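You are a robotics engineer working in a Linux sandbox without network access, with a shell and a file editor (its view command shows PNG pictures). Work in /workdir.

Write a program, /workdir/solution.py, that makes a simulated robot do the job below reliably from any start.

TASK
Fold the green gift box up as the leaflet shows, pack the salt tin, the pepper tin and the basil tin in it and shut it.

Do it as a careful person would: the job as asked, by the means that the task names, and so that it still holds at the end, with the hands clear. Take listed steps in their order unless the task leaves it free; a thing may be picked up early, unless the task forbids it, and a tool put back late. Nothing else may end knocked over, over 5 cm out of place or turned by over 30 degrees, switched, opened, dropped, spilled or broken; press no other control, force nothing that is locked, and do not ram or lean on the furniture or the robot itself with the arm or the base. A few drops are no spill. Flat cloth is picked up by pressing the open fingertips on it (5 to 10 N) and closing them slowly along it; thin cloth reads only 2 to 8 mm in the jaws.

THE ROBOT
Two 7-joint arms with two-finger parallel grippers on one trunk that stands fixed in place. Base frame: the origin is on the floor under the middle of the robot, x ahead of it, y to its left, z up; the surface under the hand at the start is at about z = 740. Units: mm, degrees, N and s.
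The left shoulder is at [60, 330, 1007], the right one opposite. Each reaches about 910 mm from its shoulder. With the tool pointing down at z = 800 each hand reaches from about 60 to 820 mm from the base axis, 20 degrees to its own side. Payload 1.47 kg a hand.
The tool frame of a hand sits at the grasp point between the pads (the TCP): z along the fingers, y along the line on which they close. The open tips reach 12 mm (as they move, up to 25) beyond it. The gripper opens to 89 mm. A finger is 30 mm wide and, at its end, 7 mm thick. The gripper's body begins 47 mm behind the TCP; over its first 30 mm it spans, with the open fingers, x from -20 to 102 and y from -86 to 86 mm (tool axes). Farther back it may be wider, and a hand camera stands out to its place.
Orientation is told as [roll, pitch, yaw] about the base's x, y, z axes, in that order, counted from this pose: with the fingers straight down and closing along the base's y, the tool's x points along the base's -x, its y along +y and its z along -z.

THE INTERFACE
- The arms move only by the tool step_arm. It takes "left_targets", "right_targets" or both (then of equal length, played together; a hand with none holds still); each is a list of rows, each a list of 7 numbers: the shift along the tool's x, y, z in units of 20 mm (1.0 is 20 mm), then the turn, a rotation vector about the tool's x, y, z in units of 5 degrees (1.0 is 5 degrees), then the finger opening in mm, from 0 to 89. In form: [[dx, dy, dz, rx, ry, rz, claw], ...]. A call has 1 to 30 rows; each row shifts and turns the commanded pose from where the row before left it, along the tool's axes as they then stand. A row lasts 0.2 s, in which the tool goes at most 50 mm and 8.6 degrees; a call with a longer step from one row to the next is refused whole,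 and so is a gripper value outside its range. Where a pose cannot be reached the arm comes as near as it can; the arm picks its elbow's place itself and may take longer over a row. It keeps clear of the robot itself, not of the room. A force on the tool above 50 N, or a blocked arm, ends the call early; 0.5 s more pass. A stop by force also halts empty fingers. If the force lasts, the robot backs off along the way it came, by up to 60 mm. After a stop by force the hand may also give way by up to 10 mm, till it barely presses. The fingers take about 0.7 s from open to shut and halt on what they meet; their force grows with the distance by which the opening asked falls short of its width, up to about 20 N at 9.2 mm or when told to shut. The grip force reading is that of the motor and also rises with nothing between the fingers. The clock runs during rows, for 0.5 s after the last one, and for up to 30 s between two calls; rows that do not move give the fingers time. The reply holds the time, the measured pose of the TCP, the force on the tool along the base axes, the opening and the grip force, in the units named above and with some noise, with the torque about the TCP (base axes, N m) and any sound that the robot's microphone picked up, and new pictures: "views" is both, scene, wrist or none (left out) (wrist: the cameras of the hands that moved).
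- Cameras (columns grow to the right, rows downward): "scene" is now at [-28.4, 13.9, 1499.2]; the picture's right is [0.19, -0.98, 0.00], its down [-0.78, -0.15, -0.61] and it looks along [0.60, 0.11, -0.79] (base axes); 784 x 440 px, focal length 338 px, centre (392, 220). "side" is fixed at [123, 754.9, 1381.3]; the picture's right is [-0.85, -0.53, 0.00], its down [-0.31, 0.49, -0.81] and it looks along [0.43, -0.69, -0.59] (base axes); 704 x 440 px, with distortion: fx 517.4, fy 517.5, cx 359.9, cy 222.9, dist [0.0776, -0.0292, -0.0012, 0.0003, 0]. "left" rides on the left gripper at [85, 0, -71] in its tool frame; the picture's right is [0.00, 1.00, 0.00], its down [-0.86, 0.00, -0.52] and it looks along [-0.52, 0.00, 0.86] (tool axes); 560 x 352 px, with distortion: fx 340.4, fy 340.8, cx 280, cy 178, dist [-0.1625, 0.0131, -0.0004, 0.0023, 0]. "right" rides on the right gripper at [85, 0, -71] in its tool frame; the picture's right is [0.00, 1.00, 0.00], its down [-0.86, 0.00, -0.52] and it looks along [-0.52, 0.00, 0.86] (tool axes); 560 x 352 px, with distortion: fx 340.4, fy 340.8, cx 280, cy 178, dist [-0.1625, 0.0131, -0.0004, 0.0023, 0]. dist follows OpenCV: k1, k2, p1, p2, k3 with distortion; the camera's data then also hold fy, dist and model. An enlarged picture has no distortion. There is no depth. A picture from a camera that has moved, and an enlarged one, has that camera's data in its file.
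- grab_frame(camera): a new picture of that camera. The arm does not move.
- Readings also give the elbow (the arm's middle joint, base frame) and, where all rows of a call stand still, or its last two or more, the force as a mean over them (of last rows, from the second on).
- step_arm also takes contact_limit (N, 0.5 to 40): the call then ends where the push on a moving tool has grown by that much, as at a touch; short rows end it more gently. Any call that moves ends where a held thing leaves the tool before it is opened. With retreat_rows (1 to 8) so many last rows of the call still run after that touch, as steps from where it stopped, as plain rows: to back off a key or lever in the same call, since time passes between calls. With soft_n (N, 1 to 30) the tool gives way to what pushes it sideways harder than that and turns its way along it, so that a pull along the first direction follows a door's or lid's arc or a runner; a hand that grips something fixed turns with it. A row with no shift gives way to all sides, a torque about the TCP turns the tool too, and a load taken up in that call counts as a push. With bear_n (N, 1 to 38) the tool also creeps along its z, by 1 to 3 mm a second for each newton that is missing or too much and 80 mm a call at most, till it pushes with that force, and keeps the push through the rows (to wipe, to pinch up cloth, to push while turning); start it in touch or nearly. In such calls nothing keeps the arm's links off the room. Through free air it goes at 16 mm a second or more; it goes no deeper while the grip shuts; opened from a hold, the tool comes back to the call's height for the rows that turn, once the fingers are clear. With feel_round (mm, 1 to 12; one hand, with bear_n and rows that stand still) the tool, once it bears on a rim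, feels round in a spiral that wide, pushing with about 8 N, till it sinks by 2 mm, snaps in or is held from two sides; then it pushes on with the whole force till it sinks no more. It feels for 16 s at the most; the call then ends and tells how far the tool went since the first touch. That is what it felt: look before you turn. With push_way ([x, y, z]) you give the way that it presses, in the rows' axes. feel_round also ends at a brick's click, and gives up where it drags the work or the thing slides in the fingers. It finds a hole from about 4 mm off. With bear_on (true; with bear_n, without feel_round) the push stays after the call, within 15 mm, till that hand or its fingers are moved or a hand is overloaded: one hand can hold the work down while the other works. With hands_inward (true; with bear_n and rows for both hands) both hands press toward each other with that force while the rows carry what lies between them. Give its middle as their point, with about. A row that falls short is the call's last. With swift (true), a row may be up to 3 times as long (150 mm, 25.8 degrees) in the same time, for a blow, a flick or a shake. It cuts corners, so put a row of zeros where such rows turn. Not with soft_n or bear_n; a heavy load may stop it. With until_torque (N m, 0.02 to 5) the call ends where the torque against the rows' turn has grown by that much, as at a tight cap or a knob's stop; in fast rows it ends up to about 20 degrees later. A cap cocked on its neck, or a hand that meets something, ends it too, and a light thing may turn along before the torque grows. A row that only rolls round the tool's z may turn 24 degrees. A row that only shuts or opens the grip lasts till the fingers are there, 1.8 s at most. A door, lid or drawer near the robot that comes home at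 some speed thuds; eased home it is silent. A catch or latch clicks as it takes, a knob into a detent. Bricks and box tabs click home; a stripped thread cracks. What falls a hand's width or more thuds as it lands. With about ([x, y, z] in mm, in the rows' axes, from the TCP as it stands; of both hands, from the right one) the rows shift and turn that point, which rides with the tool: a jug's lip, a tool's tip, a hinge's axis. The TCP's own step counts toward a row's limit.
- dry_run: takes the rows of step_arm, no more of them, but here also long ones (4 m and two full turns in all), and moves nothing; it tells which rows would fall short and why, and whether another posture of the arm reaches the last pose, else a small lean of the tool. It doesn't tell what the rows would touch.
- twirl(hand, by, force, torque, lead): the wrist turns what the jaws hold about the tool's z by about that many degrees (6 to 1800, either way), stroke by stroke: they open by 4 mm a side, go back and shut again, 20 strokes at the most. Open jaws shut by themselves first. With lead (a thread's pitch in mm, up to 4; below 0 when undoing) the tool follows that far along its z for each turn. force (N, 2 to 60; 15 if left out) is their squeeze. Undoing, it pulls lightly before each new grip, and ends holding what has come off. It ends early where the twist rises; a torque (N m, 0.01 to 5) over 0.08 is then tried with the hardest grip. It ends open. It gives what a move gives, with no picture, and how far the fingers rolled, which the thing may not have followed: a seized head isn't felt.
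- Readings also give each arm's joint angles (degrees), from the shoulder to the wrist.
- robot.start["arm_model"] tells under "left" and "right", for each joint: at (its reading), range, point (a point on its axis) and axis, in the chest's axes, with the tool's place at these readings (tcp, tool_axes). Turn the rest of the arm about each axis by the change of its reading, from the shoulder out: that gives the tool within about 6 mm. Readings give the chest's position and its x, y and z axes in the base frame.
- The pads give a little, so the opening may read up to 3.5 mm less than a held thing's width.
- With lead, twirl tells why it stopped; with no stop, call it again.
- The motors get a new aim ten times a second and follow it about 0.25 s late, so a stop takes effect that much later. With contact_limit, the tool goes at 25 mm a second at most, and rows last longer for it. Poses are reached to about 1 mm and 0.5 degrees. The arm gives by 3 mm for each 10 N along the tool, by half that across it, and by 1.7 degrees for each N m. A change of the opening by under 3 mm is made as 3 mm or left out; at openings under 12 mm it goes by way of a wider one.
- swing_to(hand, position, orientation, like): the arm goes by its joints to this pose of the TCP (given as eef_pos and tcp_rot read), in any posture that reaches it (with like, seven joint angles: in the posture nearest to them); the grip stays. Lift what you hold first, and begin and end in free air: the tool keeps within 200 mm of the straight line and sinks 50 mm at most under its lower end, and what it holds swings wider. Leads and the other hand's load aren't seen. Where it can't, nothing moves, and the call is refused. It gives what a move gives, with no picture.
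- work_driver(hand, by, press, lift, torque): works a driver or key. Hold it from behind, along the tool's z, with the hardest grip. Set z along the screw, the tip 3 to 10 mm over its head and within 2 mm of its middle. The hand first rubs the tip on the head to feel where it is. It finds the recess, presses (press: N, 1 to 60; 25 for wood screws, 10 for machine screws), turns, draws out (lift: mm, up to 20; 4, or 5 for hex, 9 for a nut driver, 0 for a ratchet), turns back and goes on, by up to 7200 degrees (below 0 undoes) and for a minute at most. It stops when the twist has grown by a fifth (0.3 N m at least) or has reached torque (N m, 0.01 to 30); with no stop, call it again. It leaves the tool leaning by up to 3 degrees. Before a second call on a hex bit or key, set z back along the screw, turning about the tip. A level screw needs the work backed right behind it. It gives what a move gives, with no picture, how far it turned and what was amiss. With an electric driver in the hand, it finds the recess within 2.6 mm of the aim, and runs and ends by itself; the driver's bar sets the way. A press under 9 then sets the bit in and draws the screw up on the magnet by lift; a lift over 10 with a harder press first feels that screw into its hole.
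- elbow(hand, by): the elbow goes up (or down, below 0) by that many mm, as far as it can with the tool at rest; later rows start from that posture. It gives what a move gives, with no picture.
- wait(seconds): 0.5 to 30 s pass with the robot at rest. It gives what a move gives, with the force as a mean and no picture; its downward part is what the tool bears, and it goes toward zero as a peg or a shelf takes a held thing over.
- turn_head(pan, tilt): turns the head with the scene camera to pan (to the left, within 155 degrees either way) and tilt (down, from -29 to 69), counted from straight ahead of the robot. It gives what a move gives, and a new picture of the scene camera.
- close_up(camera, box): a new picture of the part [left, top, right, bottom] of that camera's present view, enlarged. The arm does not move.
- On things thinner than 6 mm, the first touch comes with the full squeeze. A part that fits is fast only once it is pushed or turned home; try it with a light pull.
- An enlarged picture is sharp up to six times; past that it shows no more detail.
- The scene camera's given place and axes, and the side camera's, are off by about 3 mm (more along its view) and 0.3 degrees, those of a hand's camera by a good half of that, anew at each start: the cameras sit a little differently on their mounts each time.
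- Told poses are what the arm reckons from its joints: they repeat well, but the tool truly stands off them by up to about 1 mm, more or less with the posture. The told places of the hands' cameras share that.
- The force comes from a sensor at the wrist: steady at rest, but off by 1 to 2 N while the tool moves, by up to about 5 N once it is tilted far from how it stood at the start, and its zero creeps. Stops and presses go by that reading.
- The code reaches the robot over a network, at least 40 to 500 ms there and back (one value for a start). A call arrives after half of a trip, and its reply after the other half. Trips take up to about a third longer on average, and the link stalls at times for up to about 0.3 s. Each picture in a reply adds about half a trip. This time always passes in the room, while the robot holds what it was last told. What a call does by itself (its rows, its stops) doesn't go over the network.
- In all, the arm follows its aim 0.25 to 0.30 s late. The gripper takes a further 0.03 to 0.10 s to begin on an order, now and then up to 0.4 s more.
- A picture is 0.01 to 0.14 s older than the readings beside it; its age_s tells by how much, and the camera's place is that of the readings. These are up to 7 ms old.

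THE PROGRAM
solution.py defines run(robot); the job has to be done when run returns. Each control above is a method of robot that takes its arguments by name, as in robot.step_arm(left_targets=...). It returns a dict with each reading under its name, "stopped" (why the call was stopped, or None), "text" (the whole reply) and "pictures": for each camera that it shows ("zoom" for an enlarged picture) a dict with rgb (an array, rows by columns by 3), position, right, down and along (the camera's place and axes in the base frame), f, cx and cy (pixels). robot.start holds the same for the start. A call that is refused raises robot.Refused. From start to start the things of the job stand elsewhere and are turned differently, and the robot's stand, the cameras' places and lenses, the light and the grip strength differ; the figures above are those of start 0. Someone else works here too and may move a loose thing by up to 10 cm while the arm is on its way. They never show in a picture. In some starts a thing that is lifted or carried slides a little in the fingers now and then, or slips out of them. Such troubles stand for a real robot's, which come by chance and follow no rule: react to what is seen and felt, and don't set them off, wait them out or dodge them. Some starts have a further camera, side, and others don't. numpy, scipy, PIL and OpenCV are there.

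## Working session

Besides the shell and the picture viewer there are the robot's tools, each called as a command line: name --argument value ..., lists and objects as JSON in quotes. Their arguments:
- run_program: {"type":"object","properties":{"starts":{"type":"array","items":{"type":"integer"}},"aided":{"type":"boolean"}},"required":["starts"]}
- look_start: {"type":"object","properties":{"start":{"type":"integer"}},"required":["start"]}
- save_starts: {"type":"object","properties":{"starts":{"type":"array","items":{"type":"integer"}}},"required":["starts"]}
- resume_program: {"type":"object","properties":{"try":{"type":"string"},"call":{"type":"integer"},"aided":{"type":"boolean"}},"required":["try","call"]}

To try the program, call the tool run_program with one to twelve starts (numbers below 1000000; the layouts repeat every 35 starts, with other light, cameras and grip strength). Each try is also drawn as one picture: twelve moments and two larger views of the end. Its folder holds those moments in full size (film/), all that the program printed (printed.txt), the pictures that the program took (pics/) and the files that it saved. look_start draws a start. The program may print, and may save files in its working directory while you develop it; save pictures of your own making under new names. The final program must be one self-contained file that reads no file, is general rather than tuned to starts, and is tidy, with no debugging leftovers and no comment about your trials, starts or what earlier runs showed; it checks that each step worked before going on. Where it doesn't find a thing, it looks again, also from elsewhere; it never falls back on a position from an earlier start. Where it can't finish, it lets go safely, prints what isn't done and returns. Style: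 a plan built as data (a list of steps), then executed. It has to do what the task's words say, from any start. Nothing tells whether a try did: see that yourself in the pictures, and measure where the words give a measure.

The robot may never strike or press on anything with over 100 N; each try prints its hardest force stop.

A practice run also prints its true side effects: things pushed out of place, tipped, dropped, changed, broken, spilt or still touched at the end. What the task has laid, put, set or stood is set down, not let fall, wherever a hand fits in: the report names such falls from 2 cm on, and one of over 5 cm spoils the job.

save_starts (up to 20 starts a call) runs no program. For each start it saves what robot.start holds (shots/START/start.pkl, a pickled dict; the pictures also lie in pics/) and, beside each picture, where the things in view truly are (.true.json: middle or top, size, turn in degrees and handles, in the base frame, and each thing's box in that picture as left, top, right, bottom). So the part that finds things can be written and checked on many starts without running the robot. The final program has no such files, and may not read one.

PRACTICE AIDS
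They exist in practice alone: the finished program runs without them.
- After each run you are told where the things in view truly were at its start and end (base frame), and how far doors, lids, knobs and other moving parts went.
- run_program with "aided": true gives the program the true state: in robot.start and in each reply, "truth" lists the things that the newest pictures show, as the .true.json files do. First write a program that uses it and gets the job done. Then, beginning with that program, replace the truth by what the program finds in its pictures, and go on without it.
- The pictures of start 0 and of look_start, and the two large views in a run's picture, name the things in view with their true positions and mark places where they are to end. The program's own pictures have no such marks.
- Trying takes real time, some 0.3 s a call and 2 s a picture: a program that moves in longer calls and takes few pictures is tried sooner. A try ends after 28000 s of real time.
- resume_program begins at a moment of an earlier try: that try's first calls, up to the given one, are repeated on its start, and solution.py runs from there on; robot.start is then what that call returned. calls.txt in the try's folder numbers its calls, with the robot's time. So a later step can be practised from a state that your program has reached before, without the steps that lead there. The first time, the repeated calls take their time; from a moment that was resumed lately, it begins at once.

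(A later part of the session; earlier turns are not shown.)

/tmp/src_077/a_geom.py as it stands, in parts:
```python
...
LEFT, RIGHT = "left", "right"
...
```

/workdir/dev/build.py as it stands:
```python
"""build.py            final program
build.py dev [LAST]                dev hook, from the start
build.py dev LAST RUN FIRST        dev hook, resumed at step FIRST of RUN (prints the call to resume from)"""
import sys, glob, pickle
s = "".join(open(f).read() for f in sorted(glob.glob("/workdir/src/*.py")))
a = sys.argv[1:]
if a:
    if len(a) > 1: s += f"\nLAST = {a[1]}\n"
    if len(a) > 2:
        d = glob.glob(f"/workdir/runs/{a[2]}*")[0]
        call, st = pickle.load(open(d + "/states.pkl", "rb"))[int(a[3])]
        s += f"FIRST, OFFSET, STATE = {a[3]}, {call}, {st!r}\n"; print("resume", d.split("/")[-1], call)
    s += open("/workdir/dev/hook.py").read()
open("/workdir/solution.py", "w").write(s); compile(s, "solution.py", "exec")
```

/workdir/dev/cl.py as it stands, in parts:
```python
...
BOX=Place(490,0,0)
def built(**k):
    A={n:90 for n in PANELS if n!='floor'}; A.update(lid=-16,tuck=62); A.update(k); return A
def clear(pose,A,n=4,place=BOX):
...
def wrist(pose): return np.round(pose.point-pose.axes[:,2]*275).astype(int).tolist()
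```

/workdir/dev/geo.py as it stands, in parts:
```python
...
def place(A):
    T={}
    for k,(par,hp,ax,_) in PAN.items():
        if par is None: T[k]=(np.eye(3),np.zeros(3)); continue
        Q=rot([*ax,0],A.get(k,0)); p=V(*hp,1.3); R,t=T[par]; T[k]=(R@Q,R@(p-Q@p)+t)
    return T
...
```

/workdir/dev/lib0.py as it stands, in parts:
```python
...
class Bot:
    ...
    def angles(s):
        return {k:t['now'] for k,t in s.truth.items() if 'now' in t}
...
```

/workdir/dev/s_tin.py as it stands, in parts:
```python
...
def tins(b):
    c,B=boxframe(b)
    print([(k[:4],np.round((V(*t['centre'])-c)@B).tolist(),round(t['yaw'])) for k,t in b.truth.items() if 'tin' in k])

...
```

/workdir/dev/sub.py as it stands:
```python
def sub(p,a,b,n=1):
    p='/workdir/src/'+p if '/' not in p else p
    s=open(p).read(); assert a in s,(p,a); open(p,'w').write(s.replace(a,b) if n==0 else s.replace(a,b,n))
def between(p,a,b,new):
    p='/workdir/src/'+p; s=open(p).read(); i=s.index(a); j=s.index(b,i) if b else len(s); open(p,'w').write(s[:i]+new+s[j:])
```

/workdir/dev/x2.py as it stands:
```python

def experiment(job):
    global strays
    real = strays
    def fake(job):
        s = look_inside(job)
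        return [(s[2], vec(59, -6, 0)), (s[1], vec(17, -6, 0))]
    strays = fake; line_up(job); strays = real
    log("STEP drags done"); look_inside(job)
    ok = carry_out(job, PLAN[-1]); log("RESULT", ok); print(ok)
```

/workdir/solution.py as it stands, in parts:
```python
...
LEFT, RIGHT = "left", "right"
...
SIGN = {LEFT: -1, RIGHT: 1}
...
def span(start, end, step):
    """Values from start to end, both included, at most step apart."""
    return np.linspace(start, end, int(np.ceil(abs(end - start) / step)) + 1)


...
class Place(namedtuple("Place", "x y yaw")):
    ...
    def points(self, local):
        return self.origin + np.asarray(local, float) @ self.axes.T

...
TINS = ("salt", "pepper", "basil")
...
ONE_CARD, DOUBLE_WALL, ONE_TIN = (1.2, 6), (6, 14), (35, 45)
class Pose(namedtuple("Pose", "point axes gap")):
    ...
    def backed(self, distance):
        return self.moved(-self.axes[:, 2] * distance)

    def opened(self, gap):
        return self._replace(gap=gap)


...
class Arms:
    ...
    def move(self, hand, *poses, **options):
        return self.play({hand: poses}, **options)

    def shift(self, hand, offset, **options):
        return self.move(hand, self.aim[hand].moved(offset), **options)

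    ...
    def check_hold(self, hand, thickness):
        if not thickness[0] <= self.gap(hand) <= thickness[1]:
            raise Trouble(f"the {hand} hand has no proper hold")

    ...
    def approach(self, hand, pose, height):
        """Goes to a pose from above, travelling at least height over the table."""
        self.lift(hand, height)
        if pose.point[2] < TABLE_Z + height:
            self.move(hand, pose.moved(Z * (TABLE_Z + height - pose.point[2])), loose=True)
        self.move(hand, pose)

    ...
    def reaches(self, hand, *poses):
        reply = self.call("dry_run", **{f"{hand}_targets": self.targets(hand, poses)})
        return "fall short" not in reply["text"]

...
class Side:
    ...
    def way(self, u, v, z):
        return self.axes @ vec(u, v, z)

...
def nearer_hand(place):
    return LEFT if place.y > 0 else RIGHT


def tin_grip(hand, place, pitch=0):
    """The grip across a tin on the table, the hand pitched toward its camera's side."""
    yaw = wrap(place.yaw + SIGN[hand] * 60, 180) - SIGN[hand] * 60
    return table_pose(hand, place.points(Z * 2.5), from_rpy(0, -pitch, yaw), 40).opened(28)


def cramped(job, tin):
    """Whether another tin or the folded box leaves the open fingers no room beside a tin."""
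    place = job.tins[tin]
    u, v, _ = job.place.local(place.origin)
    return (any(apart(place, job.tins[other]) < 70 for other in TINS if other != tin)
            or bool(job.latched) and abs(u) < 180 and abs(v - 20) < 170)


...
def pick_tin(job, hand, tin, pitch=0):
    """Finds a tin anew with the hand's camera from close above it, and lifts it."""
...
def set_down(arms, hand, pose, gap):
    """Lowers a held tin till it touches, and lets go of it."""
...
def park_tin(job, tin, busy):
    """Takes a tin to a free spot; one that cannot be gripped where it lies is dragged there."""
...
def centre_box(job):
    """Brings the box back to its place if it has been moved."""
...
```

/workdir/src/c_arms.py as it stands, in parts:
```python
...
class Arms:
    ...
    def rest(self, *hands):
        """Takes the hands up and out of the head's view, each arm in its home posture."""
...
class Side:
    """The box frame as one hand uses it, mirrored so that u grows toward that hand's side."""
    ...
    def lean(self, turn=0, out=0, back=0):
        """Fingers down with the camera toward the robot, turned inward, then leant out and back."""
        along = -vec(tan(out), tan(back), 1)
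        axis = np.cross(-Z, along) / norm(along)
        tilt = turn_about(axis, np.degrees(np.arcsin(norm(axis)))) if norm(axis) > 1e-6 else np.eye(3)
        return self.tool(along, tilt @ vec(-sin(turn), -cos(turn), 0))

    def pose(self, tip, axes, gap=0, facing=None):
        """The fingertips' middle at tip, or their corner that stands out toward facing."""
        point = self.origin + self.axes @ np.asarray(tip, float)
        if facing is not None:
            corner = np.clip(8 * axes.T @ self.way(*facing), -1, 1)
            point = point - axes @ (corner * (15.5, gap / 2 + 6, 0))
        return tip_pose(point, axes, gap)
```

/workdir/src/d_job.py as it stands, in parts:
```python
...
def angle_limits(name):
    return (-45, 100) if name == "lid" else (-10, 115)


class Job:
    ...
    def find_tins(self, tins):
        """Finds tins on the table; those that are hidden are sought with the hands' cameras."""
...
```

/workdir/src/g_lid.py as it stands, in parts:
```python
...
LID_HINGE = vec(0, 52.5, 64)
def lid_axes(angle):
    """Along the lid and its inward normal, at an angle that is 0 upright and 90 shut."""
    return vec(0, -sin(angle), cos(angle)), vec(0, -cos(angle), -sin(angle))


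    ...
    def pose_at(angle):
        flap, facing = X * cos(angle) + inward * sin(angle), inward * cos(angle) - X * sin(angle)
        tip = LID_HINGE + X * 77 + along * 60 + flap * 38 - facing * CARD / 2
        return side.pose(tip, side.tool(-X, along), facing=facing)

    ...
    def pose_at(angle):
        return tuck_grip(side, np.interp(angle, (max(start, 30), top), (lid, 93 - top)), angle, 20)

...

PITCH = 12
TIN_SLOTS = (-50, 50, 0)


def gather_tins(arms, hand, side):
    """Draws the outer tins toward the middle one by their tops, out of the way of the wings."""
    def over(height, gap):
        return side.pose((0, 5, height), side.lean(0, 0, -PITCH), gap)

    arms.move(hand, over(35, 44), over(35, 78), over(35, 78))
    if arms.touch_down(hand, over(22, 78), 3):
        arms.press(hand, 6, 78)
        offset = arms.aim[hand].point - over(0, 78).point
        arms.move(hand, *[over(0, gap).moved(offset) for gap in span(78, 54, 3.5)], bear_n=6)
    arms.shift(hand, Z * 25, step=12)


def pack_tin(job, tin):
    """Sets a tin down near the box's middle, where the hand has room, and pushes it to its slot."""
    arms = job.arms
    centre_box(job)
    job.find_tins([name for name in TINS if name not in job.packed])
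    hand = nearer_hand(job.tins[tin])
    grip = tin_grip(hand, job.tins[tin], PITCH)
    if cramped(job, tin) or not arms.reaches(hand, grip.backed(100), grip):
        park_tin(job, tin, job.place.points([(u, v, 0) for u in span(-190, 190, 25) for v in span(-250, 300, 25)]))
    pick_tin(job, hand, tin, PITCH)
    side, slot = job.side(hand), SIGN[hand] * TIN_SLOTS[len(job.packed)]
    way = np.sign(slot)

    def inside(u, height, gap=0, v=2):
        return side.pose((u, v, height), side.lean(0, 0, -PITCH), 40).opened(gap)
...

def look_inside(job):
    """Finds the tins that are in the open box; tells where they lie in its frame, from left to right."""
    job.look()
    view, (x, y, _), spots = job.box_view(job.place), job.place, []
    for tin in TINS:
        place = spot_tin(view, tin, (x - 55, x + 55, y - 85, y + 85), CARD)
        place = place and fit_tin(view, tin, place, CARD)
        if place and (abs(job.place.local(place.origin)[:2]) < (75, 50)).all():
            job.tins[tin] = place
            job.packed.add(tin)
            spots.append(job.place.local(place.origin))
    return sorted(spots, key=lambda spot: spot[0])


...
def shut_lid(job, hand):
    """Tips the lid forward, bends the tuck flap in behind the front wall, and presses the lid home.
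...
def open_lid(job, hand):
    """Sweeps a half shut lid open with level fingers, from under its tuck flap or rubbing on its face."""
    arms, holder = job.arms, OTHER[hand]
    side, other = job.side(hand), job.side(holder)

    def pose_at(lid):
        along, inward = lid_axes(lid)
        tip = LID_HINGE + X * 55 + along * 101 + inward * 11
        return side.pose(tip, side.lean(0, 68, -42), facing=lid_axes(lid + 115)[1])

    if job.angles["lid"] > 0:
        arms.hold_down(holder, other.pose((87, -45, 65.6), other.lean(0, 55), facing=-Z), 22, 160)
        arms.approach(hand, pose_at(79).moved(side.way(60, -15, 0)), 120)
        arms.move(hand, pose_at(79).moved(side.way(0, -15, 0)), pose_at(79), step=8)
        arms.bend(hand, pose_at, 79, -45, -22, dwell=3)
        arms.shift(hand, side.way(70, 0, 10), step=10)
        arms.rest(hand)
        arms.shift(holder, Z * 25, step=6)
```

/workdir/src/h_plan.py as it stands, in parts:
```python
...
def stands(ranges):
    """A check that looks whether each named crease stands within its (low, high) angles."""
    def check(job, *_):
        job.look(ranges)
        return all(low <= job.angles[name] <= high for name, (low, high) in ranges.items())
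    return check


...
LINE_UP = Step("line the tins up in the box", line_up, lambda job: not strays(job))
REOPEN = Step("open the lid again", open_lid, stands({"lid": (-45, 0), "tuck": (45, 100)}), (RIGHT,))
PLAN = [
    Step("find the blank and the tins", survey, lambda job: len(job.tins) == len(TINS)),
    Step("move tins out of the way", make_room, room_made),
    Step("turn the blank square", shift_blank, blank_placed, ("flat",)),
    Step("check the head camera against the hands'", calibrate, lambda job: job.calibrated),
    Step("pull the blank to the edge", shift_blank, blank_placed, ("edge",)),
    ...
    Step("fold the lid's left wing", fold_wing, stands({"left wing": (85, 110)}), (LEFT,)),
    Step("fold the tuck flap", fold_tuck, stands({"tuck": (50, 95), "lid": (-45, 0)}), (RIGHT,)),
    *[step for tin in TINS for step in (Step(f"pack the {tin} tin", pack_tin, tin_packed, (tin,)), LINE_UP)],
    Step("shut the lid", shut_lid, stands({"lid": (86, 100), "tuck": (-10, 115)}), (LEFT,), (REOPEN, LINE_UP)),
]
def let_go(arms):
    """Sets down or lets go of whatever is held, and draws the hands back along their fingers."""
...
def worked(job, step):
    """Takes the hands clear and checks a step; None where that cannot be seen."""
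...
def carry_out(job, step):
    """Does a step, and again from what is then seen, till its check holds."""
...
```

```bash
cd /workdir; cat > dev/y.sh <<'EOF'
#!/bin/bash
# y.sh [from,to] : the latest run's trace, short
d=$(ls -d /workdir/runs/${2:-*} | tail -1); basename $d
grep -vE "close_up$|rest(/lift)? [LR]|^TIN |grab_frame$" $d/trace.txt | sed -E 's/ q=\[[^]]*\]//g; s/ t=[0-9.]*//; s/ (lfe|lbe|rfe|rbe|lo|lt|li|rt|ri|ro|fr|ba)=[-0-9.]*//g; s/stopped in row.*tool;/HELD/; s/stopped in row ([0-9]+).*changed/TOUCH\1/; s/, /,/g; s/^ +//' | sed -n "${1:-1,60}p" | cut -c1-${3:-160}
EOF
chmod +x dev/y.sh; dev/y.sh 1,52
```

```text
079_start47
LOOK [472] [488.2,-30.3,-0.9] err=[0.2,-1.3,0.1] LID=-15/-17 tu=61/63 lw=91/91 rw=89/88 0.8s [-42.0,1.3,0] [39.0,-0.3,1] [-1.0,-2.0,1]
[474] drag_tin/approach R p=[448,-51,940] F=[0,1,-1] g=0.0  | LID=-17 tu=63 lw=91 rw=88 @488,-29,-1
[475] drag_tin/approach R p=[448,-51,902] F=[0,1,-1] g=0.0  | LID=-17 tu=63 lw=91 rw=88 @488,-29,-1
[476] line_up/drag_tin R p=[477,-63,819] F=[0,0,0] g=0.0  | LID=-17 lw=91 rw=88 @488,-29,-1
[477] drag_tin/touch_down R p=[477,-63,789] F=[0,0,0] g=0.0 stopped in row 20 (right hand): the force on the tool change | LID=-17 lw=91 rw=88 @488,-29,-1
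[478] drag_tin/press R p=[477,-63,789] F=[-2,-1,6] g=0.0  | LID=-17 lw=91 rw=88 @488,-29,-1
[479] line_up/drag_tin R p=[472,-82,789] F=[1,1,5] g=0.0  | LID=-17 lw=91 rw=88 @488,-29,-1
[480] line_up/drag_tin R p=[471,-83,806] F=[0,0,-1] g=0.0  | LID=-17 tu=63 rw=88 @488,-29,-1
[481] line_up/drag_tin R p=[441,-72,890] F=[0,0,-1] g=0.0  | LID=-17 tu=63 lw=91 rw=88 @488,-29,-1
[485] drag_tin/approach R p=[448,-20,939] F=[0,1,-1] g=0.0  | LID=-17 tu=63 lw=91 rw=88 @488,-29,-1
[486] drag_tin/approach R p=[448,-19,902] F=[0,0,-1] g=0.0  | LID=-17 tu=63 lw=91 rw=88 @488,-29,-1
[487] line_up/drag_tin R p=[479,-31,818] F=[0,0,0] g=0.0  | LID=-17 lw=91 rw=88 @488,-29,-1
[488] drag_tin/touch_down R p=[478,-31,789] F=[0,0,0] g=0.0 stopped in row 20 (right hand): the force on the tool change | LID=-17 lw=91 rw=88 @488,-29,-1
[489] drag_tin/press R p=[478,-31,789] F=[-2,-2,6] g=0.0  | LID=-17 lw=91 rw=88 @488,-29,-1
[490] line_up/drag_tin R p=[475,-48,789] F=[1,2,4] g=0.0  | LID=-17 lw=91 rw=88 @488,-29,-1
[491] line_up/drag_tin R p=[475,-50,806] F=[0,1,0] g=0.0  | LID=-17 lw=91 rw=88 @488,-29,-1
[492] line_up/drag_tin R p=[445,-37,890] F=[0,0,0] g=0.0  | LID=-17 tu=63 lw=91 rw=88 @488,-29,-1
STEP drags done
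LOOK [496] [488.2,-30.3,-0.9] err=[0.2,-1.3,0.1] LID=-15/-17 tu=61/63 lw=91/91 rw=89/88 0.6s [-42.0,1.3,1] [58.1,-5.0,1] [15.1,-4.7,1]
[498] shut_lid/approach R p=[386,-164,890] F=[0,1,-1] g=0.0  | LID=-17 tu=63 lw=91 rw=88 @488,-29,-1
[499] shut_lid/approach R p=[386,-164,819] F=[0,0,-1] g=0.0  | LID=-17 tu=63 rw=88 @488,-29,-1
[500] experiment/shut_lid R p=[413,-105,812] F=[0,1,-1] g=0.0  | LID=-17 tu=63 rw=88 @489,-29,-1
[501] shut_lid/approach L p=[546,-50,990] F=[0,1,0] g=88.9  | LID=-17 tu=63 lw=91 rw=88 @489,-29,-1
[502] shut_lid/approach L p=[546,-52,908] F=[0,1,0] g=88.9  | LID=-17 tu=63 lw=91 rw=88 @489,-29,-1
[503] experiment/shut_lid L p=[440,-50,867] F=[0,0,2] g=89.3  | LID=55 tu=63 lw=91 rw=88 @489,-29,-1
[504] experiment/shut_lid R p=[585,-92,793] F=[0,0,-1] g=0.0  | LID=54 tu=63 lw=91 rw=88 @488,-29,-1
[505] experiment/shut_lid R p=[564,-91,793] F=[0,0,-1] g=0.0  | LID=54 tu=63 lw=91 rw=88 @488,-29,-1
[506] experiment/shut_lid L p=[460,-50,881] F=[0,1,1] g=66.5  | LID=46 tu=63 lw=91 rw=88 @484,-29,-1
[507] experiment/shut_lid L p=[457,-51,865] F=[-3,1,2] g=35.7  | LID=50 tu=117 lw=91 rw=88 @490,-28,-1
[508] experiment/shut_lid L p=[443,-50,837] F=[0,1,2] g=40.3  | LID=66 tu=112 lw=91 rw=88 @490,-28,-1
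[509] experiment/shut_lid L p=[439,-50,852] F=[0,2,3] g=70.3  | LID=64 tu=105 lw=91 rw=88 @482,-27,-1
[510] experiment/shut_lid L p=[430,-51,824] F=[2,0,5] g=73.0  | LID=78 tu=100 lw=91 rw=89 @461,-28,-4
[511] shut_lid/wait L p=[430,-51,824] F=[2,0,5] g=72.6 R p=[564,-90,793] F=[0,0,-1] g=0.0  | LID=78 tu=100 lw=91 rw=89 @461,-28,-4
[512] experiment/shut_lid L p=[439,-50,861] F=[0,1,-1] g=69.9  | LID=77 tu=100 lw=91 rw=89 @460,-28,-4
[513] experiment/shut_lid R p=[582,-181,803] F=[0,1,-1] g=0.0  | LID=77 tu=100 lw=91 rw=89 @460,-28,-4
LOOK [520] [458.7,-29.4,-3.7] err=[-1.3,-1.4,0.3] LID=79/77 tu=114/100 lw=90/91 rw=90/89 1.4s [-43.4,4.0,0] [59.2,-0.9,0] [16.1,-0.9,2]
[521] hold_down/approach L p=[420,77,901] F=[0,1,0] g=0.0  | LID=77 tu=100 lw=91 rw=89 @460,-28,-4
[522] hold_down/approach L p=[420,77,840] F=[-1,1,0] g=0.0  | LID=77 tu=100 lw=91 rw=89 @460,-28,-4
[523] hold_down/touch_down L p=[420,77,824] F=[0,1,1] g=0.0 TOUCH9  | LID=77 tu=100 lw=91 rw=89 @460,-28,-4
[524] hold_down/press L p=[420,76,822] F=[-4,2,16] g=0.0  | LID=77 tu=100 lw=91 rw=89 @460,-28,-4
[525] open_lid/approach R p=[385,-206,902] F=[0,1,-1] g=0.0  (row 9: the arm would meet the robot's body; short by 22.0 mm and 7.0 degrees) | LID=77 tu=100 lw=9
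[526] open_lid/approach R p=[386,-206,902] F=[0,1,-1] g=0.0  (row 1: the arm would meet the robot's body; short by 22.0 mm and 7.0 degrees) | LID=77 tu=100 lw=9
[527] open_lid/approach R p=[385,-206,902] F=[0,1,-1] g=0.0  (row 1: the arm would meet the robot's body; short by 23.0 mm and 7.0 degrees) | LID=77 tu=100 lw=9
[528] open_lid/approach R p=[385,-206,902] F=[0,0,-1] g=0.0  (row 1: the arm would meet the robot's body; short by 22.0 mm and 7.0 degrees) | LID=77 tu=100 lw=9
[529] open_lid/approach R p=[385,-206,902] F=[0,1,-1] g=0.0  (row 1: the arm would meet the robot's body; short by 23.0 mm and 7.0 degrees) | LID=77 tu=100 lw=9
[530] open_lid/approach R p=[385,-206,902] F=[0,0,-1] g=0.0  (row 1: the arm would meet the robot's body; short by 23.0 mm and 7.0 degrees) | LID=77 tu=100 lw=9
[531] open_lid/approach R p=[385,-206,902] F=[0,0,-1] g=0.0  (row 1: the arm would meet the robot's body; short by 34.0 mm and 7.0 degrees) | LID=77 tu=100 lw=9
[532] open_lid/approach R p=[385,-206,902] F=[0,0,0] g=0.0  (row 1: the arm would meet the robot's body; short by 34.0 mm and 7.0 degrees) | LID=77 tu=100 lw=91
[533] open_lid/approach R p=[385,-206,902] F=[0,1,-1] g=0.0  (row 1: the arm would meet the robot's body; short by 34.0 mm and 7.0 degrees) | LID=77 tu=100 lw=9
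[534] open_lid/approach R p=[385,-206,902] F=[0,0,-1] g=0.0  (row 1: the arm would meet the robot's body; short by 34.0 mm and 7.0 degrees) | LID=77 tu=100 lw=9
[535] open_lid/approach R p=[385,-206,902] F=[0,1,-1] g=0.0  (row 1: the arm would meet the robot's body; short by 34.0 mm and 7.0 degrees) | LID=77 tu=100 lw=9
[536] open_lid/approach R p=[385,-206,902] F=[0,0,-1] g=0.0  (row 1: the arm would meet the robot's body; short by 34.0 mm and 7.0 degrees) | LID=77 tu=100 lw=9
```

```bash
cd /workdir; cat > /tmp/a.py <<'EOF'
exec(open('/workdir/dev/cl.py').read())
s=Side(RIGHT,BOX)
def rod(lid,r,d,ax,u):
    a,i=lid_axes(lid); p=LID_HINGE+X*u+a*r+i*d
    return s.pose(p,ax,facing=lid_axes(lid+115)[1])
for t,o,b,u in((0,68,-20,61),(0,74,-25,61),(0,62,-15,61)):
  ax=s.lean(t,o,b); print(t,o,b,u,wrist(rod(78,98,16,ax,u)))
  for lid,r,tu in((79,115,100),(79,101,115),(70,101,115),(30,101,115),(0,101,115),(-45,101,115)):
    print('  ',lid,r,clear(rod(lid,r,11,ax,u),built(lid=lid,tuck=tu),5).replace('right ','r.'))
EOF
python3 /tmp/a.py; grep -E "^\s+\[(52[45])\]" runs/079_start47/trace.txt | cut -c1-140
```

```text
0 68 -20 61 [388, -337, 913]
   79 115 front/tip:6 r.top/tip:8 tuck/tip:10 r.outer/tip:10 r.front ear/tip:12
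   79 101 front/tip:-4 tuck/tip:1 r.top/tip:1 r.inner/tip:1 lid/tip:4
   70 101 tuck/tip:1 lid/tip:2 r.wing/tip:8 front/tip:16 lid/kn:20
   30 101 tuck/tip:1 lid/tip:8 r.wing/tip:11 lid/kn:24 r.wing/kn:27
   0 101 tuck/tip:0 lid/tip:11 r.wing/tip:11 r.wing/kn:27 lid/kn:28
   -45 101 tuck/tip:0 lid/tip:4 r.wing/tip:8 r.wing/kn:25 lid/kn:27
0 74 -25 61 [390, -347, 883]
   79 115 front/tip:6 r.top/tip:7 r.outer/tip:9 tuck/tip:10 r.front ear/tip:11
   79 101 front/tip:-4 r.top/tip:-1 r.inner/tip:0 tuck/tip:1 r.outer/tip:1
   70 101 tuck/tip:1 lid/tip:2 r.wing/tip:8 front/tip:16 lid/kn:21
   30 101 tuck/tip:1 lid/tip:8 r.wing/tip:10 lid/kn:25 r.wing/kn:26
   0 101 tuck/tip:0 r.wing/tip:9 lid/tip:11 r.wing/kn:25 lid/kn:27
   -45 101 tuck/tip:-1 lid/tip:4 r.wing/tip:7 r.wing/kn:24 lid/kn:26
0 62 -15 61 [391, -325, 941]
   79 115 front/tip:6 r.top/tip:9 tuck/tip:10 r.outer/tip:12 r.inner/tip:12
   79 101 front/tip:-3 tuck/tip:1 lid/tip:2 r.top/tip:3 r.inner/tip:3
   70 101 tuck/tip:1 lid/tip:2 r.wing/tip:7 front/tip:16 lid/kn:20
   30 101 tuck/tip:1 lid/tip:8 r.wing/tip:11 lid/kn:24 tuck/kn:28
   0 101 tuck/tip:0 lid/tip:11 r.wing/tip:12 lid/kn:28 r.wing/kn:28
   -45 101 tuck/tip:0 lid/tip:4 r.wing/tip:9 r.wing/kn:25 tuck/kn:27
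  [524] t=1135.7 hold_down/press L p=[420, 76, 822] F=[-4, 2, 16] g=0.0 q=[-77, 100, 76, 141, -72, 42, -134]  | fr=89 ba=91 LID=77 tu=100 lo
  [525] t=1138.4 open_lid/approach R p=[385, -206, 902] F=[0, 1, -1] g=0.0 q=[-119, 100, 86, 168, -85, 49, -116]  (row 9: the arm would meet
```

```bash
cd /workdir; python3 - <<'EOF'
exec(open('dev/sub.py').read())
sub('g_lid.py','LID_HINGE + X * 55 + along * 101','LID_HINGE + X * 61 + along * 101')
sub('g_lid.py','side.lean(0, 68, -42)','side.lean(0, 62, -15)')
sub('g_lid.py','pose_at(79)','pose_at(76)',0)
sub('g_lid.py','pose_at, 79,','pose_at, 76,')
EOF
python3 dev/build.py dev 22 077_start47 19; cat dev/x2.py >> solution.py
```

```text
resume 077_start47 470
```

resume_program --try "077_start47" --call 470 --aided true

```text
start 47: the program ran to its end; ended at 1329 s after 140 calls; force stops 0; side effects: none; picture: runs/080_start47/film.png
truly, at the start (base frame, mm): green gift box middle [561.0, 48.0, 741.0], turned -37.0 degrees; salt tin middle [457.0, 231.0, 749.0], turned -25.0 degrees; green gift box inside top [563.0, 52.0, 743.0], turned -37.0 degrees; pepper tin middle [722.0, -286.0, 749.0], turned 45.0 degrees; basil tin middle [455.0, -413.0, 749.0], turned -82.0 degrees; green gift box left outer wall middle [465.0, 120.0, 741.0], turned to -0.0 degrees (shut 90.0, open 0.0); green gift box left wall top middle [437.0, 141.0, 741.0], turned to 0.0 degrees (shut 90.0, open 0.0); green gift box left inner wall middle [409.0, 161.0, 741.0], turned to 0.0 degrees (shut 90.0, open 0.0); green gift box left front ear middle [424.0, 46.0, 741.0], turned to -0.0 degrees (shut 90.0, open 0.0); green gift box left back ear middle [524.0, 181.0, 741.0], turned to 0.0 degrees (shut 90.0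, open 0.0); green gift box front wall middle [510.0, -20.0, 741.0], turned to 0.0 degrees (shut 90.0, open 0.0); green gift box back wall middle [612.0, 117.0, 741.0], turned to -0.0 degrees (shut 90.0, open 0.0); green gift box left lid wing middle [582.0, 244.0, 741.0], turned to 0.0 degrees (shut 90.0, open 0.0); green gift box lid middle [662.0, 185.0, 741.0], turned to -0.0 degrees (shut 90.0, open 0.0); green gift box right front ear middle [598.0, -84.0, 741.0], turned to -0.0 degrees (shut 90.0, open 0.0); green gift box right outer wall middle [657.0, -23.0, 741.0], turned to -0.0 degrees (shut 90.0, open 0.0)
truly, at the end (base frame, mm): green gift box middle [484.0, -28.0, 741.0], turned -92.0 degrees; salt tin middle [491.0, 19.0, 752.0], turned -3.0 degrees; pepper tin middle [489.0, -69.0, 752.0], turned 180.0 degrees; basil tin middle [487.0, -28.0, 752.0], turned -1.0 degrees; green gift box right wall top middle [481.0, -113.0, 805.0], turned to 90.1 degrees (shut 90.0, open 0.0); green gift box right outer wall middle [481.0, -116.0, 773.0], turned to 89.6 degrees (shut 90.0, open 0.0); green gift box right lid wing middle [482.0, -105.0, 780.0], turned to 89.0 degrees (shut 90.0, open 0.0); green gift box right inner wall middle [481.0, -109.0, 774.0], turned to 89.2 degrees (shut 90.0, open 0.0); green gift box left wall top middle [486.0, 58.0, 804.0], turned to 92.8 degrees (shut 90.0, open 0.0); green gift box left outer wall middle [486.0, 61.0, 773.0], turned to 89.6 degrees (shut 90.0, open 0.0); green gift box left lid wing middle [487.0, 49.0, 780.0], turned to 91.1 degrees (shut 90.0, open 0.0); green gift box left inner wall middle [486.0, 54.0, 773.0], turned to 86.6 degrees (shut 90.0, open 0.0); green gift box lid middle [484.0, -28.0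, 803.0], turned to 90.4 degrees (shut 90.0, open 0.0); green gift box tuck flap middle [432.0, -26.0, 774.0], turned to 89.2 degrees (shut 90.0, open 0.0); green gift box front wall middle [429.0, -26.0, 773.0], turned to 89.3 degrees (shut 90.0, open 0.0); green gift box back wall middle [537.0, -29.0, 773.0], turned to 91.0 degrees (shut 90.0, open 0.0)
truly, parts that move: green gift box left outer wall turns from 90 (shut) to 0 (open) degrees: -0 at the start, -0 to 90.4 on the way, 89.6 at the end; green gift box left wall top turns from 90 (shut) to 0 (open) degrees: 0 at the start, 0 to 92.9 on the way, 92.8 at the end; green gift box left inner wall turns from 90 (shut) to 0 (open) degrees: 0 at the start, 0 to 86.6 on the way, 86.6 at the end; green gift box left front ear turns from 90 (shut) to 0 (open) degrees: -0 at the start, -0 to -0 on the way, -0 at the end; green gift box left back ear turns from 90 (shut) to 0 (open) degrees: 0 at the start, 0 to 0 on the way, 0 at the end; green gift box front wall turns from 90 (shut) to 0 (open) degrees: 0 at the start, 0 to 90.1 on the way, 89.3 at the end; green gift box back wall turns from 90 (shut) to 0 (open) degrees: -0 at the start, -0 to 91.2 on the way, 91 at the end; green gift box left lid wing turns from 90 (shut) to 0 (open) degrees: 0 at the start, 0 to 91.2 on the way, 91.1 at the end
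True
```

```bash
cd /workdir; dev/y.sh 33,110 | sed -E 's/experiment\///; s/ [lr]w=[0-9/]*//g'
```

```text
080_start47
[511] shut_lid/wait L p=[431,-50,823] F=[1,0,4] g=73.0 R p=[564,-90,793] F=[0,0,-1] g=0.0  | LID=78 tu=100 @459,-28,-4
[512] shut_lid L p=[439,-50,861] F=[-1,1,0] g=70.3  | LID=77 tu=100 @459,-28,-4
[513] shut_lid R p=[582,-181,802] F=[0,0,-1] g=0.0  | LID=77 tu=100 @459,-28,-4
LOOK [520] [457.7,-29.5,-4.0] err=[-1.3,-1.5,0.0] LID=81/77 tu=91/100 1.5s [-42.4,4.1,0] [59.3,-1.9,1] [15.2,-1.9,1]
[521] hold_down/approach L p=[420,77,900] F=[0,1,0] g=0.0  | LID=77 tu=100 @459,-28,-4
[522] hold_down/approach L p=[420,77,839] F=[-1,1,0] g=0.0  | LID=77 tu=100 @459,-28,-4
[523] hold_down/touch_down L p=[420,77,824] F=[-1,1,1] g=0.0 TOUCH9  | LID=77 tu=100 @459,-28,-4
[524] hold_down/press L p=[420,77,822] F=[-2,2,15] g=0.0  | LID=77 tu=100 @459,-28,-4
[525] open_lid/approach R p=[368,-166,860] F=[0,1,-1] g=0.0  | LID=77 tu=100 @459,-28,-4
[526] open_lid/approach R p=[368,-167,823] F=[0,0,-1] g=0.0  | LID=77 tu=100 @459,-28,-4
[527] <genexpr>/open_lid R p=[386,-107,824] F=[-3,1,0] g=0.0  | tu=99 @460,-28,-4
[528] open_lid/bend R p=[558,-117,917] F=[0,1,-1] g=0.0  | LID=68 tu=103 @460,-29,-4
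[529] open_lid/bend R p=[580,-119,903] F=[0,1,-1] g=0.0  | LID=68 tu=103 @460,-29,-4
[530] bend/wait L p=[420,76,822] F=[-2,3,21] g=0.0 R p=[580,-119,903] F=[0,0,-1] g=0.0  | LID=68 tu=103 @460,-29,-4
[531] open_lid/bend R p=[538,-115,920] F=[0,1,-1] g=0.0  | LID=68 tu=103 @460,-29,-4
[532] <genexpr>/open_lid R p=[533,-185,930] F=[0,0,-1] g=0.0  | LID=68 tu=103 @460,-29,-4
[536] <genexpr>/open_lid L p=[419,77,835] F=[-1,1,0] g=0.0  | LID=68 tu=103 @459,-28,-4
LOOK [540] [458.4,-29.2,-3.7] err=[-0.6,-1.2,0.3] LID=53/68 tu=92/103 1.4s [-43.4,4.0,0] [58.2,-0.9,1] [15.1,-0.9,2]
[541] hold_down/approach L p=[420,77,900] F=[-1,1,0] g=0.0  | LID=68 tu=103 @459,-28,-4
[542] hold_down/approach L p=[420,77,840] F=[-1,1,-1] g=0.0  | LID=68 tu=103 @459,-28,-4
[543] hold_down/touch_down L p=[420,78,824] F=[-1,1,1] g=0.0 TOUCH9  | LID=68 tu=103 @459,-28,-4
[544] hold_down/press L p=[420,77,822] F=[-2,2,15] g=0.0  | LID=68 tu=103 @459,-28,-4
[545] open_lid/approach R p=[369,-167,860] F=[0,1,-1] g=0.0  | LID=68 tu=103 @459,-28,-4
[546] open_lid/approach R p=[369,-167,822] F=[0,1,-1] g=0.0  | LID=68 tu=103 @459,-28,-4
[547] <genexpr>/open_lid R p=[387,-108,823] F=[-2,0,0] g=0.0  | LID=68 tu=104 @459,-28,-4
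[548] open_lid/bend R p=[558,-117,916] F=[-1,0,1] g=0.0  | LID=-48 tu=109 @460,-28,-3
[549] open_lid/bend R p=[581,-119,903] F=[0,0,2] g=0.0  | LID=-63 tu=111 @460,-28,-3
[550] bend/wait L p=[420,77,822] F=[-2,4,21] g=0.0 R p=[581,-119,902] F=[0,0,2] g=0.0  | LID=-63 tu=111 @460,-28,-3
[551] open_lid/bend R p=[539,-115,919] F=[0,-1,1] g=0.0  | LID=-39 tu=112 @460,-28,-3
[552] <genexpr>/open_lid R p=[534,-185,930] F=[0,0,-1] g=0.0  | LID=-29 tu=68 @460,-28,-3
[556] <genexpr>/open_lid L p=[420,77,834] F=[0,1,-1] g=0.0  | LID=-29 tu=68 @460,-28,-4
LOOK [560] [459.2,-29.0,-3.9] err=[-0.8,-1.0,0.2] LID=-30/-29 tu=94/68 1.6s [-43.3,3.0,0] [58.3,-1.9,1] [15.2,-1.9,1]
LOOK [561] [459.2,-29.0,-3.7] err=[-0.8,-1.0,0.3] LID=-33/-29 tu=105/68 0.7s [-43.3,3.0,0] [58.3,-1.9,1] [15.2,-1.9,1]
[563] drag_tin/approach R p=[416,-65,940] F=[0,0,-1] g=0.0  | LID=-29 tu=68 @460,-28,-4
[564] drag_tin/approach R p=[417,-64,902] F=[0,1,-1] g=0.0  | LID=-29 tu=68 @460,-28,-4
[565] line_up/drag_tin R p=[446,-79,817] F=[0,0,-1] g=0.0  | LID=-29 tu=68 @460,-28,-4
[566] drag_tin/touch_down R p=[445,-79,789] F=[0,0,-1] g=0.0 stopped in row 19 (right hand): the force on the tool change | LID=-29 @460,-28,-4
[567] drag_tin/press R p=[446,-79,789] F=[-2,-2,7] g=0.0  | LID=-29 @460,-28,-4
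[568] line_up/drag_tin R p=[451,-62,789] F=[-1,-2,4] g=0.0  | LID=-29 @460,-28,-4
[569] line_up/drag_tin R p=[451,-62,806] F=[0,0,-1] g=0.0  | LID=-29 @460,-28,-4
[570] line_up/drag_tin R p=[421,-48,890] F=[0,0,0] g=0.0  | LID=-29 tu=68 @460,-28,-4
LOOK [574] [459.2,-29.0,-3.7] err=[-0.8,-1.0,0.3] LID=-33/-29 tu=116/68 0.8s [-43.3,3.0,0] [41.9,2.9,1] [2.0,0.1,1]
[576] take/approach R p=[403,-64,880] F=[0,1,0] g=39.9  | LID=-29 tu=68 @460,-28,-4
[577] take/approach R p=[402,-63,854] F=[0,0,-1] g=39.9  | LID=-29 tu=68 @460,-28,-4
[578] take/slide_on R p=[402,-63,799] F=[0,0,-1] g=39.9  | LID=-29 @460,-28,-4
[579] slide_on/grip R p=[403,-63,799] F=[0,1,0] g=2.7  | LID=-29 @460,-28,-4
[580] slide_on/wait L p=[440,340,1020] F=[0,1,-1] g=0.0 R p=[403,-63,799] F=[0,0,0] g=2.7  | LID=-29 @460,-28,-4
[581] centre_box/hold_front R p=[436,-66,799] F=[0,0,-1] g=2.7  | LID=-28 @491,-27,0^1/0
[582] release/grip R p=[436,-66,799] F=[0,0,-1] g=30.0  | LID=-28 @491,-27,0
[583] centre_box/release R p=[436,-65,869] F=[0,0,0] g=30.0  | LID=-28 tu=68 @491,-27,0
LOOK [587] [491.2,-28.2,0.0] err=[0.2,-1.2,0.0] LID=-32/-28 tu=127/68 1.1s [-43.0,3.0,-1] [42.0,2.0,1] [2.0,-0.0,1]
[588] shut_lid/approach R p=[391,-163,890] F=[0,0,-1] g=0.0  | LID=-28 tu=68 @491,-27,0
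[589] shut_lid/approach R p=[391,-163,818] F=[0,0,-1] g=0.0  | LID=-28 tu=68 @491,-27,0
[590] shut_lid R p=[417,-103,812] F=[0,1,-1] g=0.0  | LID=-28 tu=68 @491,-27,0
[591] shut_lid/approach L p=[575,-48,991] F=[0,1,-1] g=88.9  | LID=-28 tu=68 @491,-27,0
[592] shut_lid/approach L p=[574,-49,890] F=[0,0,0] g=88.9  | LID=-30 tu=74 @492,-27,0
[593] shut_lid L p=[444,-49,868] F=[0,1,2] g=88.9  | LID=53 tu=68 @491,-27,0
[594] shut_lid R p=[588,-88,792] F=[0,0,-1] g=0.0  | LID=52 tu=68 @489,-28,0
[595] shut_lid R p=[569,-88,793] F=[0,0,-1] g=0.0  | LID=52 tu=68 @488,-28,0
[596] shut_lid L p=[465,-48,882] F=[0,1,0] g=65.7  | LID=42 tu=68 @483,-27,-1
[597] shut_lid L p=[461,-49,866] F=[-3,0,2] g=35.7  | LID=50 tu=119 @493,-27,0
[598] shut_lid L p=[447,-48,837] F=[-1,1,2] g=40.3  | LID=66 tu=114 @493,-27,0
[599] shut_lid L p=[444,-48,852] F=[0,2,1] g=70.3  | LID=64 tu=105 @488,-27,0
[600] shut_lid L p=[434,-49,822] F=[-1,1,1] g=70.3  | LID=90 tu=89 @484,-28,-2
[601] shut_lid/wait L p=[434,-49,822] F=[-1,1,1] g=70.3 R p=[568,-88,793] F=[0,0,-1] g=0.0  | LID=90 tu=89 @484,-28,-2
[602] shut_lid L p=[444,-48,862] F=[0,1,-1] g=70.3  | LID=90 tu=89 @484,-28,-2
[603] shut_lid R p=[587,-178,803] F=[0,1,-1] g=0.0  | LID=90 tu=89 @484,-28,-2
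LOOK [610] [482.4,-28.5,-1.5] err=[-1.6,-0.5,0.5] LID=90/90 tu=90/89 1.0s [-47.2,5.4,-1] [40.8,6.4,2] [-0.1,3.0,1]
RESULT True
```

```bash
cd /workdir; python3 - <<'EOF'
exec(open('dev/sub.py').read())
sub('g_lid.py','along * 101 + inward * 11','along * 99.5 + inward * 11')
sub('g_lid.py','pose_at, 76, -45, -22, dwell=3)','pose_at, 76, -38, -16, dwell=3)')
sub('g_lid.py','''        arms.shift(hand, side.way(70, 0, 10), step=10)
''','''        arms.shift(hand, side.way(70, 0, 10), step=10)
        job.angles.update(lid=-16, tuck=65)
''')
sub('h_plan.py','stands({"lid": (-45, 0), "tuck": (45, 100)})','stands({"lid": (-45, 0)})')
sub('d_job.py','''    return (-45, 100) if name == "lid" else (-10, 115)''','''    return {"lid": (-45, 100), "tuck": (-10, 90)}.get(name, (-10, 115))''')
sub('h_plan.py','stands({"tuck": (50, 95), "lid": (-45, 0)})','stands({"tuck": (50, 90), "lid": (-45, 0)})')
sub('h_plan.py','stands({"lid": (86, 100), "tuck": (-10, 115)})','stands({"lid": (86, 100), "tuck": (-10, 90)})')
between('g_lid.py','PITCH = 12','def look_inside','''PITCH = 12
SET_DOWN_AT = (-25, 25, 0)


def pack_tin(job, tin):
    """Sets a tin down near the box's middle, where the hand has room."""
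    arms = job.arms
    centre_box(job)
    job.find_tins([name for name in TINS if name not in job.packed])
    hand = nearer_hand(job.tins[tin])
    grip = tin_grip(hand, job.tins[tin], PITCH)
    if cramped(job, tin) or not arms.reaches(hand, grip.backed(100), grip):
        park_tin(job, tin, job.place.points([(u, v, 0) for u in span(-190, 190, 25) for v in span(-250, 300, 25)]))
    pick_tin(job, hand, tin, PITCH)
    side, spot = job.side(hand), SIGN[hand] * SET_DOWN_AT[len(job.packed)]

    def pose_at(u, v, height, gap):
        return side.pose((u, v, height), side.lean(0, 0, -PITCH), 40).opened(gap)

    def way_in(gap):
        """From the hand's own side, past the wing, over the wall and down."""
        return pose_at(210, -23, 89, gap), pose_at(spot, -23, 89, gap), pose_at(spot, -1, 54, gap)

    arms.approach(hand, way_in(28)[0], 60)
    arms.check_hold(hand, ONE_TIN)
    arms.move(hand, *way_in(28)[1:], step=25)
    set_down(arms, hand, pose_at(spot, 2, 9, 28), 44)
    arms.move(hand, *way_in(44)[::-1], step=25)


''')
EOF
cat > dev/x3.py <<'EOF'

def experiment(job):
    global lid_pinch
    real = lid_pinch
    lid_pinch = lambda side, lid, tuck: real(side, lid, min(tuck, 75))
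    try: shut_lid(job, LEFT)
    except Trouble as t: print(t); let_go(job.arms)
    lid_pinch = real
    print(worked(job, PLAN[-1]), carry_out(job, REOPEN), carry_out(job, LINE_UP), carry_out(job, PLAN[-1]))
EOF
python3 dev/build.py dev 22 077_start47 19; cat dev/x3.py >> solution.py
```

```text
resume 077_start47 470
```

resume_program --try "077_start47" --call 470 --aided true

```text
start 47: the program ran to its end; ended at 1189 s after 71 calls; force stops 0; side effects: none; picture: runs/081_start47/film.png
truly, at the start (base frame, mm): green gift box middle [561.0, 48.0, 741.0], turned -37.0 degrees; salt tin middle [457.0, 231.0, 749.0], turned -25.0 degrees; green gift box inside top [563.0, 52.0, 743.0], turned -37.0 degrees; pepper tin middle [722.0, -286.0, 749.0], turned 45.0 degrees; basil tin middle [455.0, -413.0, 749.0], turned -82.0 degrees; green gift box left outer wall middle [465.0, 120.0, 741.0], turned to -0.0 degrees (shut 90.0, open 0.0); green gift box left wall top middle [437.0, 141.0, 741.0], turned to 0.0 degrees (shut 90.0, open 0.0); green gift box left inner wall middle [409.0, 161.0, 741.0], turned to 0.0 degrees (shut 90.0, open 0.0); green gift box left front ear middle [424.0, 46.0, 741.0], turned to -0.0 degrees (shut 90.0, open 0.0); green gift box left back ear middle [524.0, 181.0, 741.0], turned to 0.0 degrees (shut 90.0, open 0.0); green gift box front wall middle [510.0, -20.0, 741.0], turned to 0.0 degrees (shut 90.0, open 0.0); green gift box back wall middle [612.0, 117.0, 741.0], turned to -0.0 degrees (shut 90.0, open 0.0); green gift box left lid wing middle [582.0, 244.0, 741.0], turned to 0.0 degrees (shut 90.0, open 0.0); green gift box lid middle [662.0, 185.0, 741.0], turned to -0.0 degrees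 (shut 90.0, open 0.0); green gift box right front ear middle [598.0, -84.0, 741.0], turned to -0.0 degrees (shut 90.0, open 0.0); green gift box right outer wall middle [657.0, -23.0, 741.0], turned to -0.0 degrees (shut 90.0, open 0.0)
truly, at the end (base frame, mm): green gift box middle [461.0, -31.0, 741.0], turned -93.0 degrees; salt tin middle [471.0, 16.0, 752.0], turned -5.0 degrees; green gift box inside top [465.0, -32.0, 743.0], turned -93.0 degrees; pepper tin middle [466.0, -71.0, 752.0], turned 179.0 degrees; basil tin middle [465.0, -29.0, 752.0], turned -3.0 degrees; green gift box right wall top middle [456.0, -117.0, 805.0], turned to 90.2 degrees (shut 90.0, open 0.0); green gift box right outer wall middle [455.0, -120.0, 773.0], turned to 89.6 degrees (shut 90.0, open 0.0); green gift box right lid wing middle [457.0, -109.0, 779.0], turned to 89.0 degrees (shut 90.0, open 0.0); green gift box right front ear middle [425.0, -115.0, 772.0], turned to 89.5 degrees (shut 90.0, open 0.0); green gift box right inner wall middle [456.0, -113.0, 774.0], turned to 89.2 degrees (shut 90.0, open 0.0); green gift box left wall top middle [466.0, 54.0, 804.0], turned to 92.8 degrees (shut 90.0, open 0.0); green gift box left outer wall middle [466.0, 57.0, 773.0], turned to 89.6 degrees (shut 90.0, open 0.0); green gift box lid middle [461.0, -31.0, 802.0], turned to 91.5 degrees (shut 90.0, open 0.0); green gift box left inner wall middle [465.0, 50.0, 773.0], turned to 86.6 degrees (shut 90.0, open 0.0); green gift box left lid wing middle [466.0, 45.0, 779.0], turned to 91.1 degrees (shut 90.0, open 0.0); green gift box front wall middle [406.0, -28.0, 773.0], turned to 89.3 degrees (shut 90.0, open 0.0)
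truly, parts that move: green gift box left outer wall turns from 90 (shut) to 0 (open) degrees: -0 at the start, -0 to 90.4 on the way, 89.6 at the end; green gift box left wall top turns from 90 (shut) to 0 (open) degrees: 0 at the start, 0 to 92.9 on the way, 92.8 at the end; green gift box left inner wall turns from 90 (shut) to 0 (open) degrees: 0 at the start, 0 to 86.6 on the way, 86.6 at the end; green gift box left front ear turns from 90 (shut) to 0 (open) degrees: -0 at the start, -0 to -0 on the way, -0 at the end; green gift box left back ear turns from 90 (shut) to 0 (open) degrees: 0 at the start, 0 to 0 on the way, 0 at the end; green gift box front wall turns from 90 (shut) to 0 (open) degrees: 0 at the start, 0 to 90.9 on the way, 89.3 at the end; green gift box back wall turns from 90 (shut) to 0 (open) degrees: -0 at the start, -0 to 91.2 on the way, 90.9 at the end; green gift box left lid wing turns from 90 (shut) to 0 (open) degrees: 0 at the start, 0 to 91.2 on the way, 91.1 at the end
False True True True
```

```bash
cd /workdir; dev/y.sh 8,70 | sed -E 's/experiment\///; s/ [lr]w=[0-9/]*//g' | grep -v approach
```

```text
081_start47
[479] shut_lid R p=[562,-91,793] F=[0,0,-1] g=0.0  | LID=54 tu=63 @487,-29,-1
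[480] shut_lid L p=[459,-49,880] F=[0,1,1] g=66.5  | LID=46 tu=63 @483,-29,-1
[481] shut_lid L p=[456,-50,873] F=[-1,2,1] g=58.1  | LID=47 tu=80 @483,-29,-1
[482] shut_lid L p=[438,-50,843] F=[0,0,1] g=58.1  | LID=66 tu=79 @483,-30,-1
[483] shut_lid L p=[437,-50,851] F=[0,1,1] g=70.7  | LID=66 tu=66 @484,-30,-2
[484] shut_lid L p=[430,-50,826] F=[2,3,8] g=71.8  | LID=86 tu=54 @480,-31,-3
[485] shut_lid/wait L p=[430,-50,825] F=[2,2,8] g=71.8 R p=[562,-91,793] F=[0,0,-1] g=0.0  | LID=86 tu=53 @480,-31,-3
[486] shut_lid L p=[438,-50,861] F=[0,1,0] g=70.7  | LID=57 tu=56 @480,-31,-3
[487] shut_lid R p=[581,-180,802] F=[0,0,-1] g=0.0  | LID=57 tu=56 @480,-31,-3
LOOK [494] [479.9,-31.7,-3.0] err=[-0.1,-0.7,-0.1] LID=50/52 tu=78/56 1.4s [-44.2,2.7,0] [38.9,2.0,1] [-2.0,-0.1,1]
[497] hold_down/touch_down L p=[440,74,824] F=[0,1,0] g=0.0 TOUCH9  | LID=52 tu=56 @480,-31,-3
[498] hold_down/press L p=[440,74,822] F=[-2,3,16] g=0.0  | LID=52 tu=56 @480,-31,-3
[501] open_lid R p=[410,-112,822] F=[0,1,-1] g=0.0  | LID=52 tu=56 @480,-31,-3
[502] open_lid/bend R p=[580,-119,912] F=[-2,1,-1] g=0.0  | LID=-37 tu=43 @481,-31,-3
[503] open_lid/bend R p=[591,-119,905] F=[-3,1,-2] g=0.0  | LID=-42 tu=43 @482,-31,-3
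[504] bend/wait L p=[440,74,821] F=[-2,3,21] g=0.0 R p=[592,-119,906] F=[-2,2,-1] g=0.0  | LID=-43 tu=43 @482,-31,-3
[505] open_lid/bend R p=[538,-115,917] F=[-1,0,-2] g=0.0  | LID=-16 tu=49 @482,-31,-3^1/0
[506] open_lid R p=[534,-185,928] F=[0,0,-1] g=0.0  | LID=-6 tu=52 @482,-31,-3
[510] open_lid L p=[440,74,835] F=[0,1,0] g=0.0  | LID=-6 tu=52 @481,-30,-3
LOOK [514] [471.9,-31.2,-2.4] err=[-9.1,-1.2,0.6] LID=-16/-6 tu=65/52 0.9s [-44.2,2.7,0] [39.9,2.1,2] [-1.0,-0.1,1]
LOOK [515] [472.2,-31.2,-2.6] err=[-8.9,-1.2,0.4] LID=-16/-6 tu=65/52 0.7s [-44.2,2.7,0] [39.9,2.1,2] [-1.0,-0.1,1]
LOOK [517] [472.2,-31.2,-2.6] err=[-8.9,-1.2,0.4] LID=-16/-6 tu=65/52 0.6s [-44.2,2.7,0] [39.9,2.1,2] [-1.0,-0.1,1]
[521] shut_lid R p=[394,-103,812] F=[0,1,-1] g=0.0  | LID=-6 tu=52 @481,-30,-3
[524] shut_lid L p=[424,-49,866] F=[-1,1,2] g=88.9  | LID=58 tu=52 @480,-31,-3
[525] shut_lid R p=[566,-95,792] F=[0,0,-1] g=0.0  | LID=56 tu=52 @476,-31,-4
[526] shut_lid R p=[546,-94,793] F=[1,0,-1] g=0.0  | LID=56 tu=52 @474,-31,-4
[527] shut_lid L p=[444,-50,880] F=[0,1,1] g=65.7  | LID=46 tu=52 @468,-32,-5
[528] shut_lid L p=[440,-50,864] F=[-3,1,1] g=36.1  | LID=53 tu=118 @473,-31,-3
[529] shut_lid L p=[427,-49,837] F=[-2,1,3] g=40.3  | LID=67 tu=113 @473,-31,-3
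[530] shut_lid L p=[423,-49,851] F=[0,2,2] g=70.7  | LID=64 tu=104 @464,-31,-3
[531] shut_lid L p=[413,-49,822] F=[-1,2,3] g=70.7  | LID=92 tu=88 @461,-31,-3
[532] shut_lid/wait L p=[413,-49,821] F=[-1,2,3] g=70.7 R p=[546,-94,793] F=[0,0,-1] g=0.0  | LID=92 tu=88 @461,-31,-3
[533] shut_lid L p=[423,-49,861] F=[0,1,-1] g=70.3  | LID=92 tu=88 @461,-31,-3
[534] shut_lid R p=[561,-185,803] F=[0,0,-1] g=0.0  | LID=92 tu=88 @461,-31,-3
LOOK [541] [459.6,-32.5,-3.4] err=[-1.5,-1.5,-0.3] LID=93/92 tu=90/88? 1.2s [-47.5,7.5,-2] [39.7,7.1,2] [-2.2,3.9,0]
```

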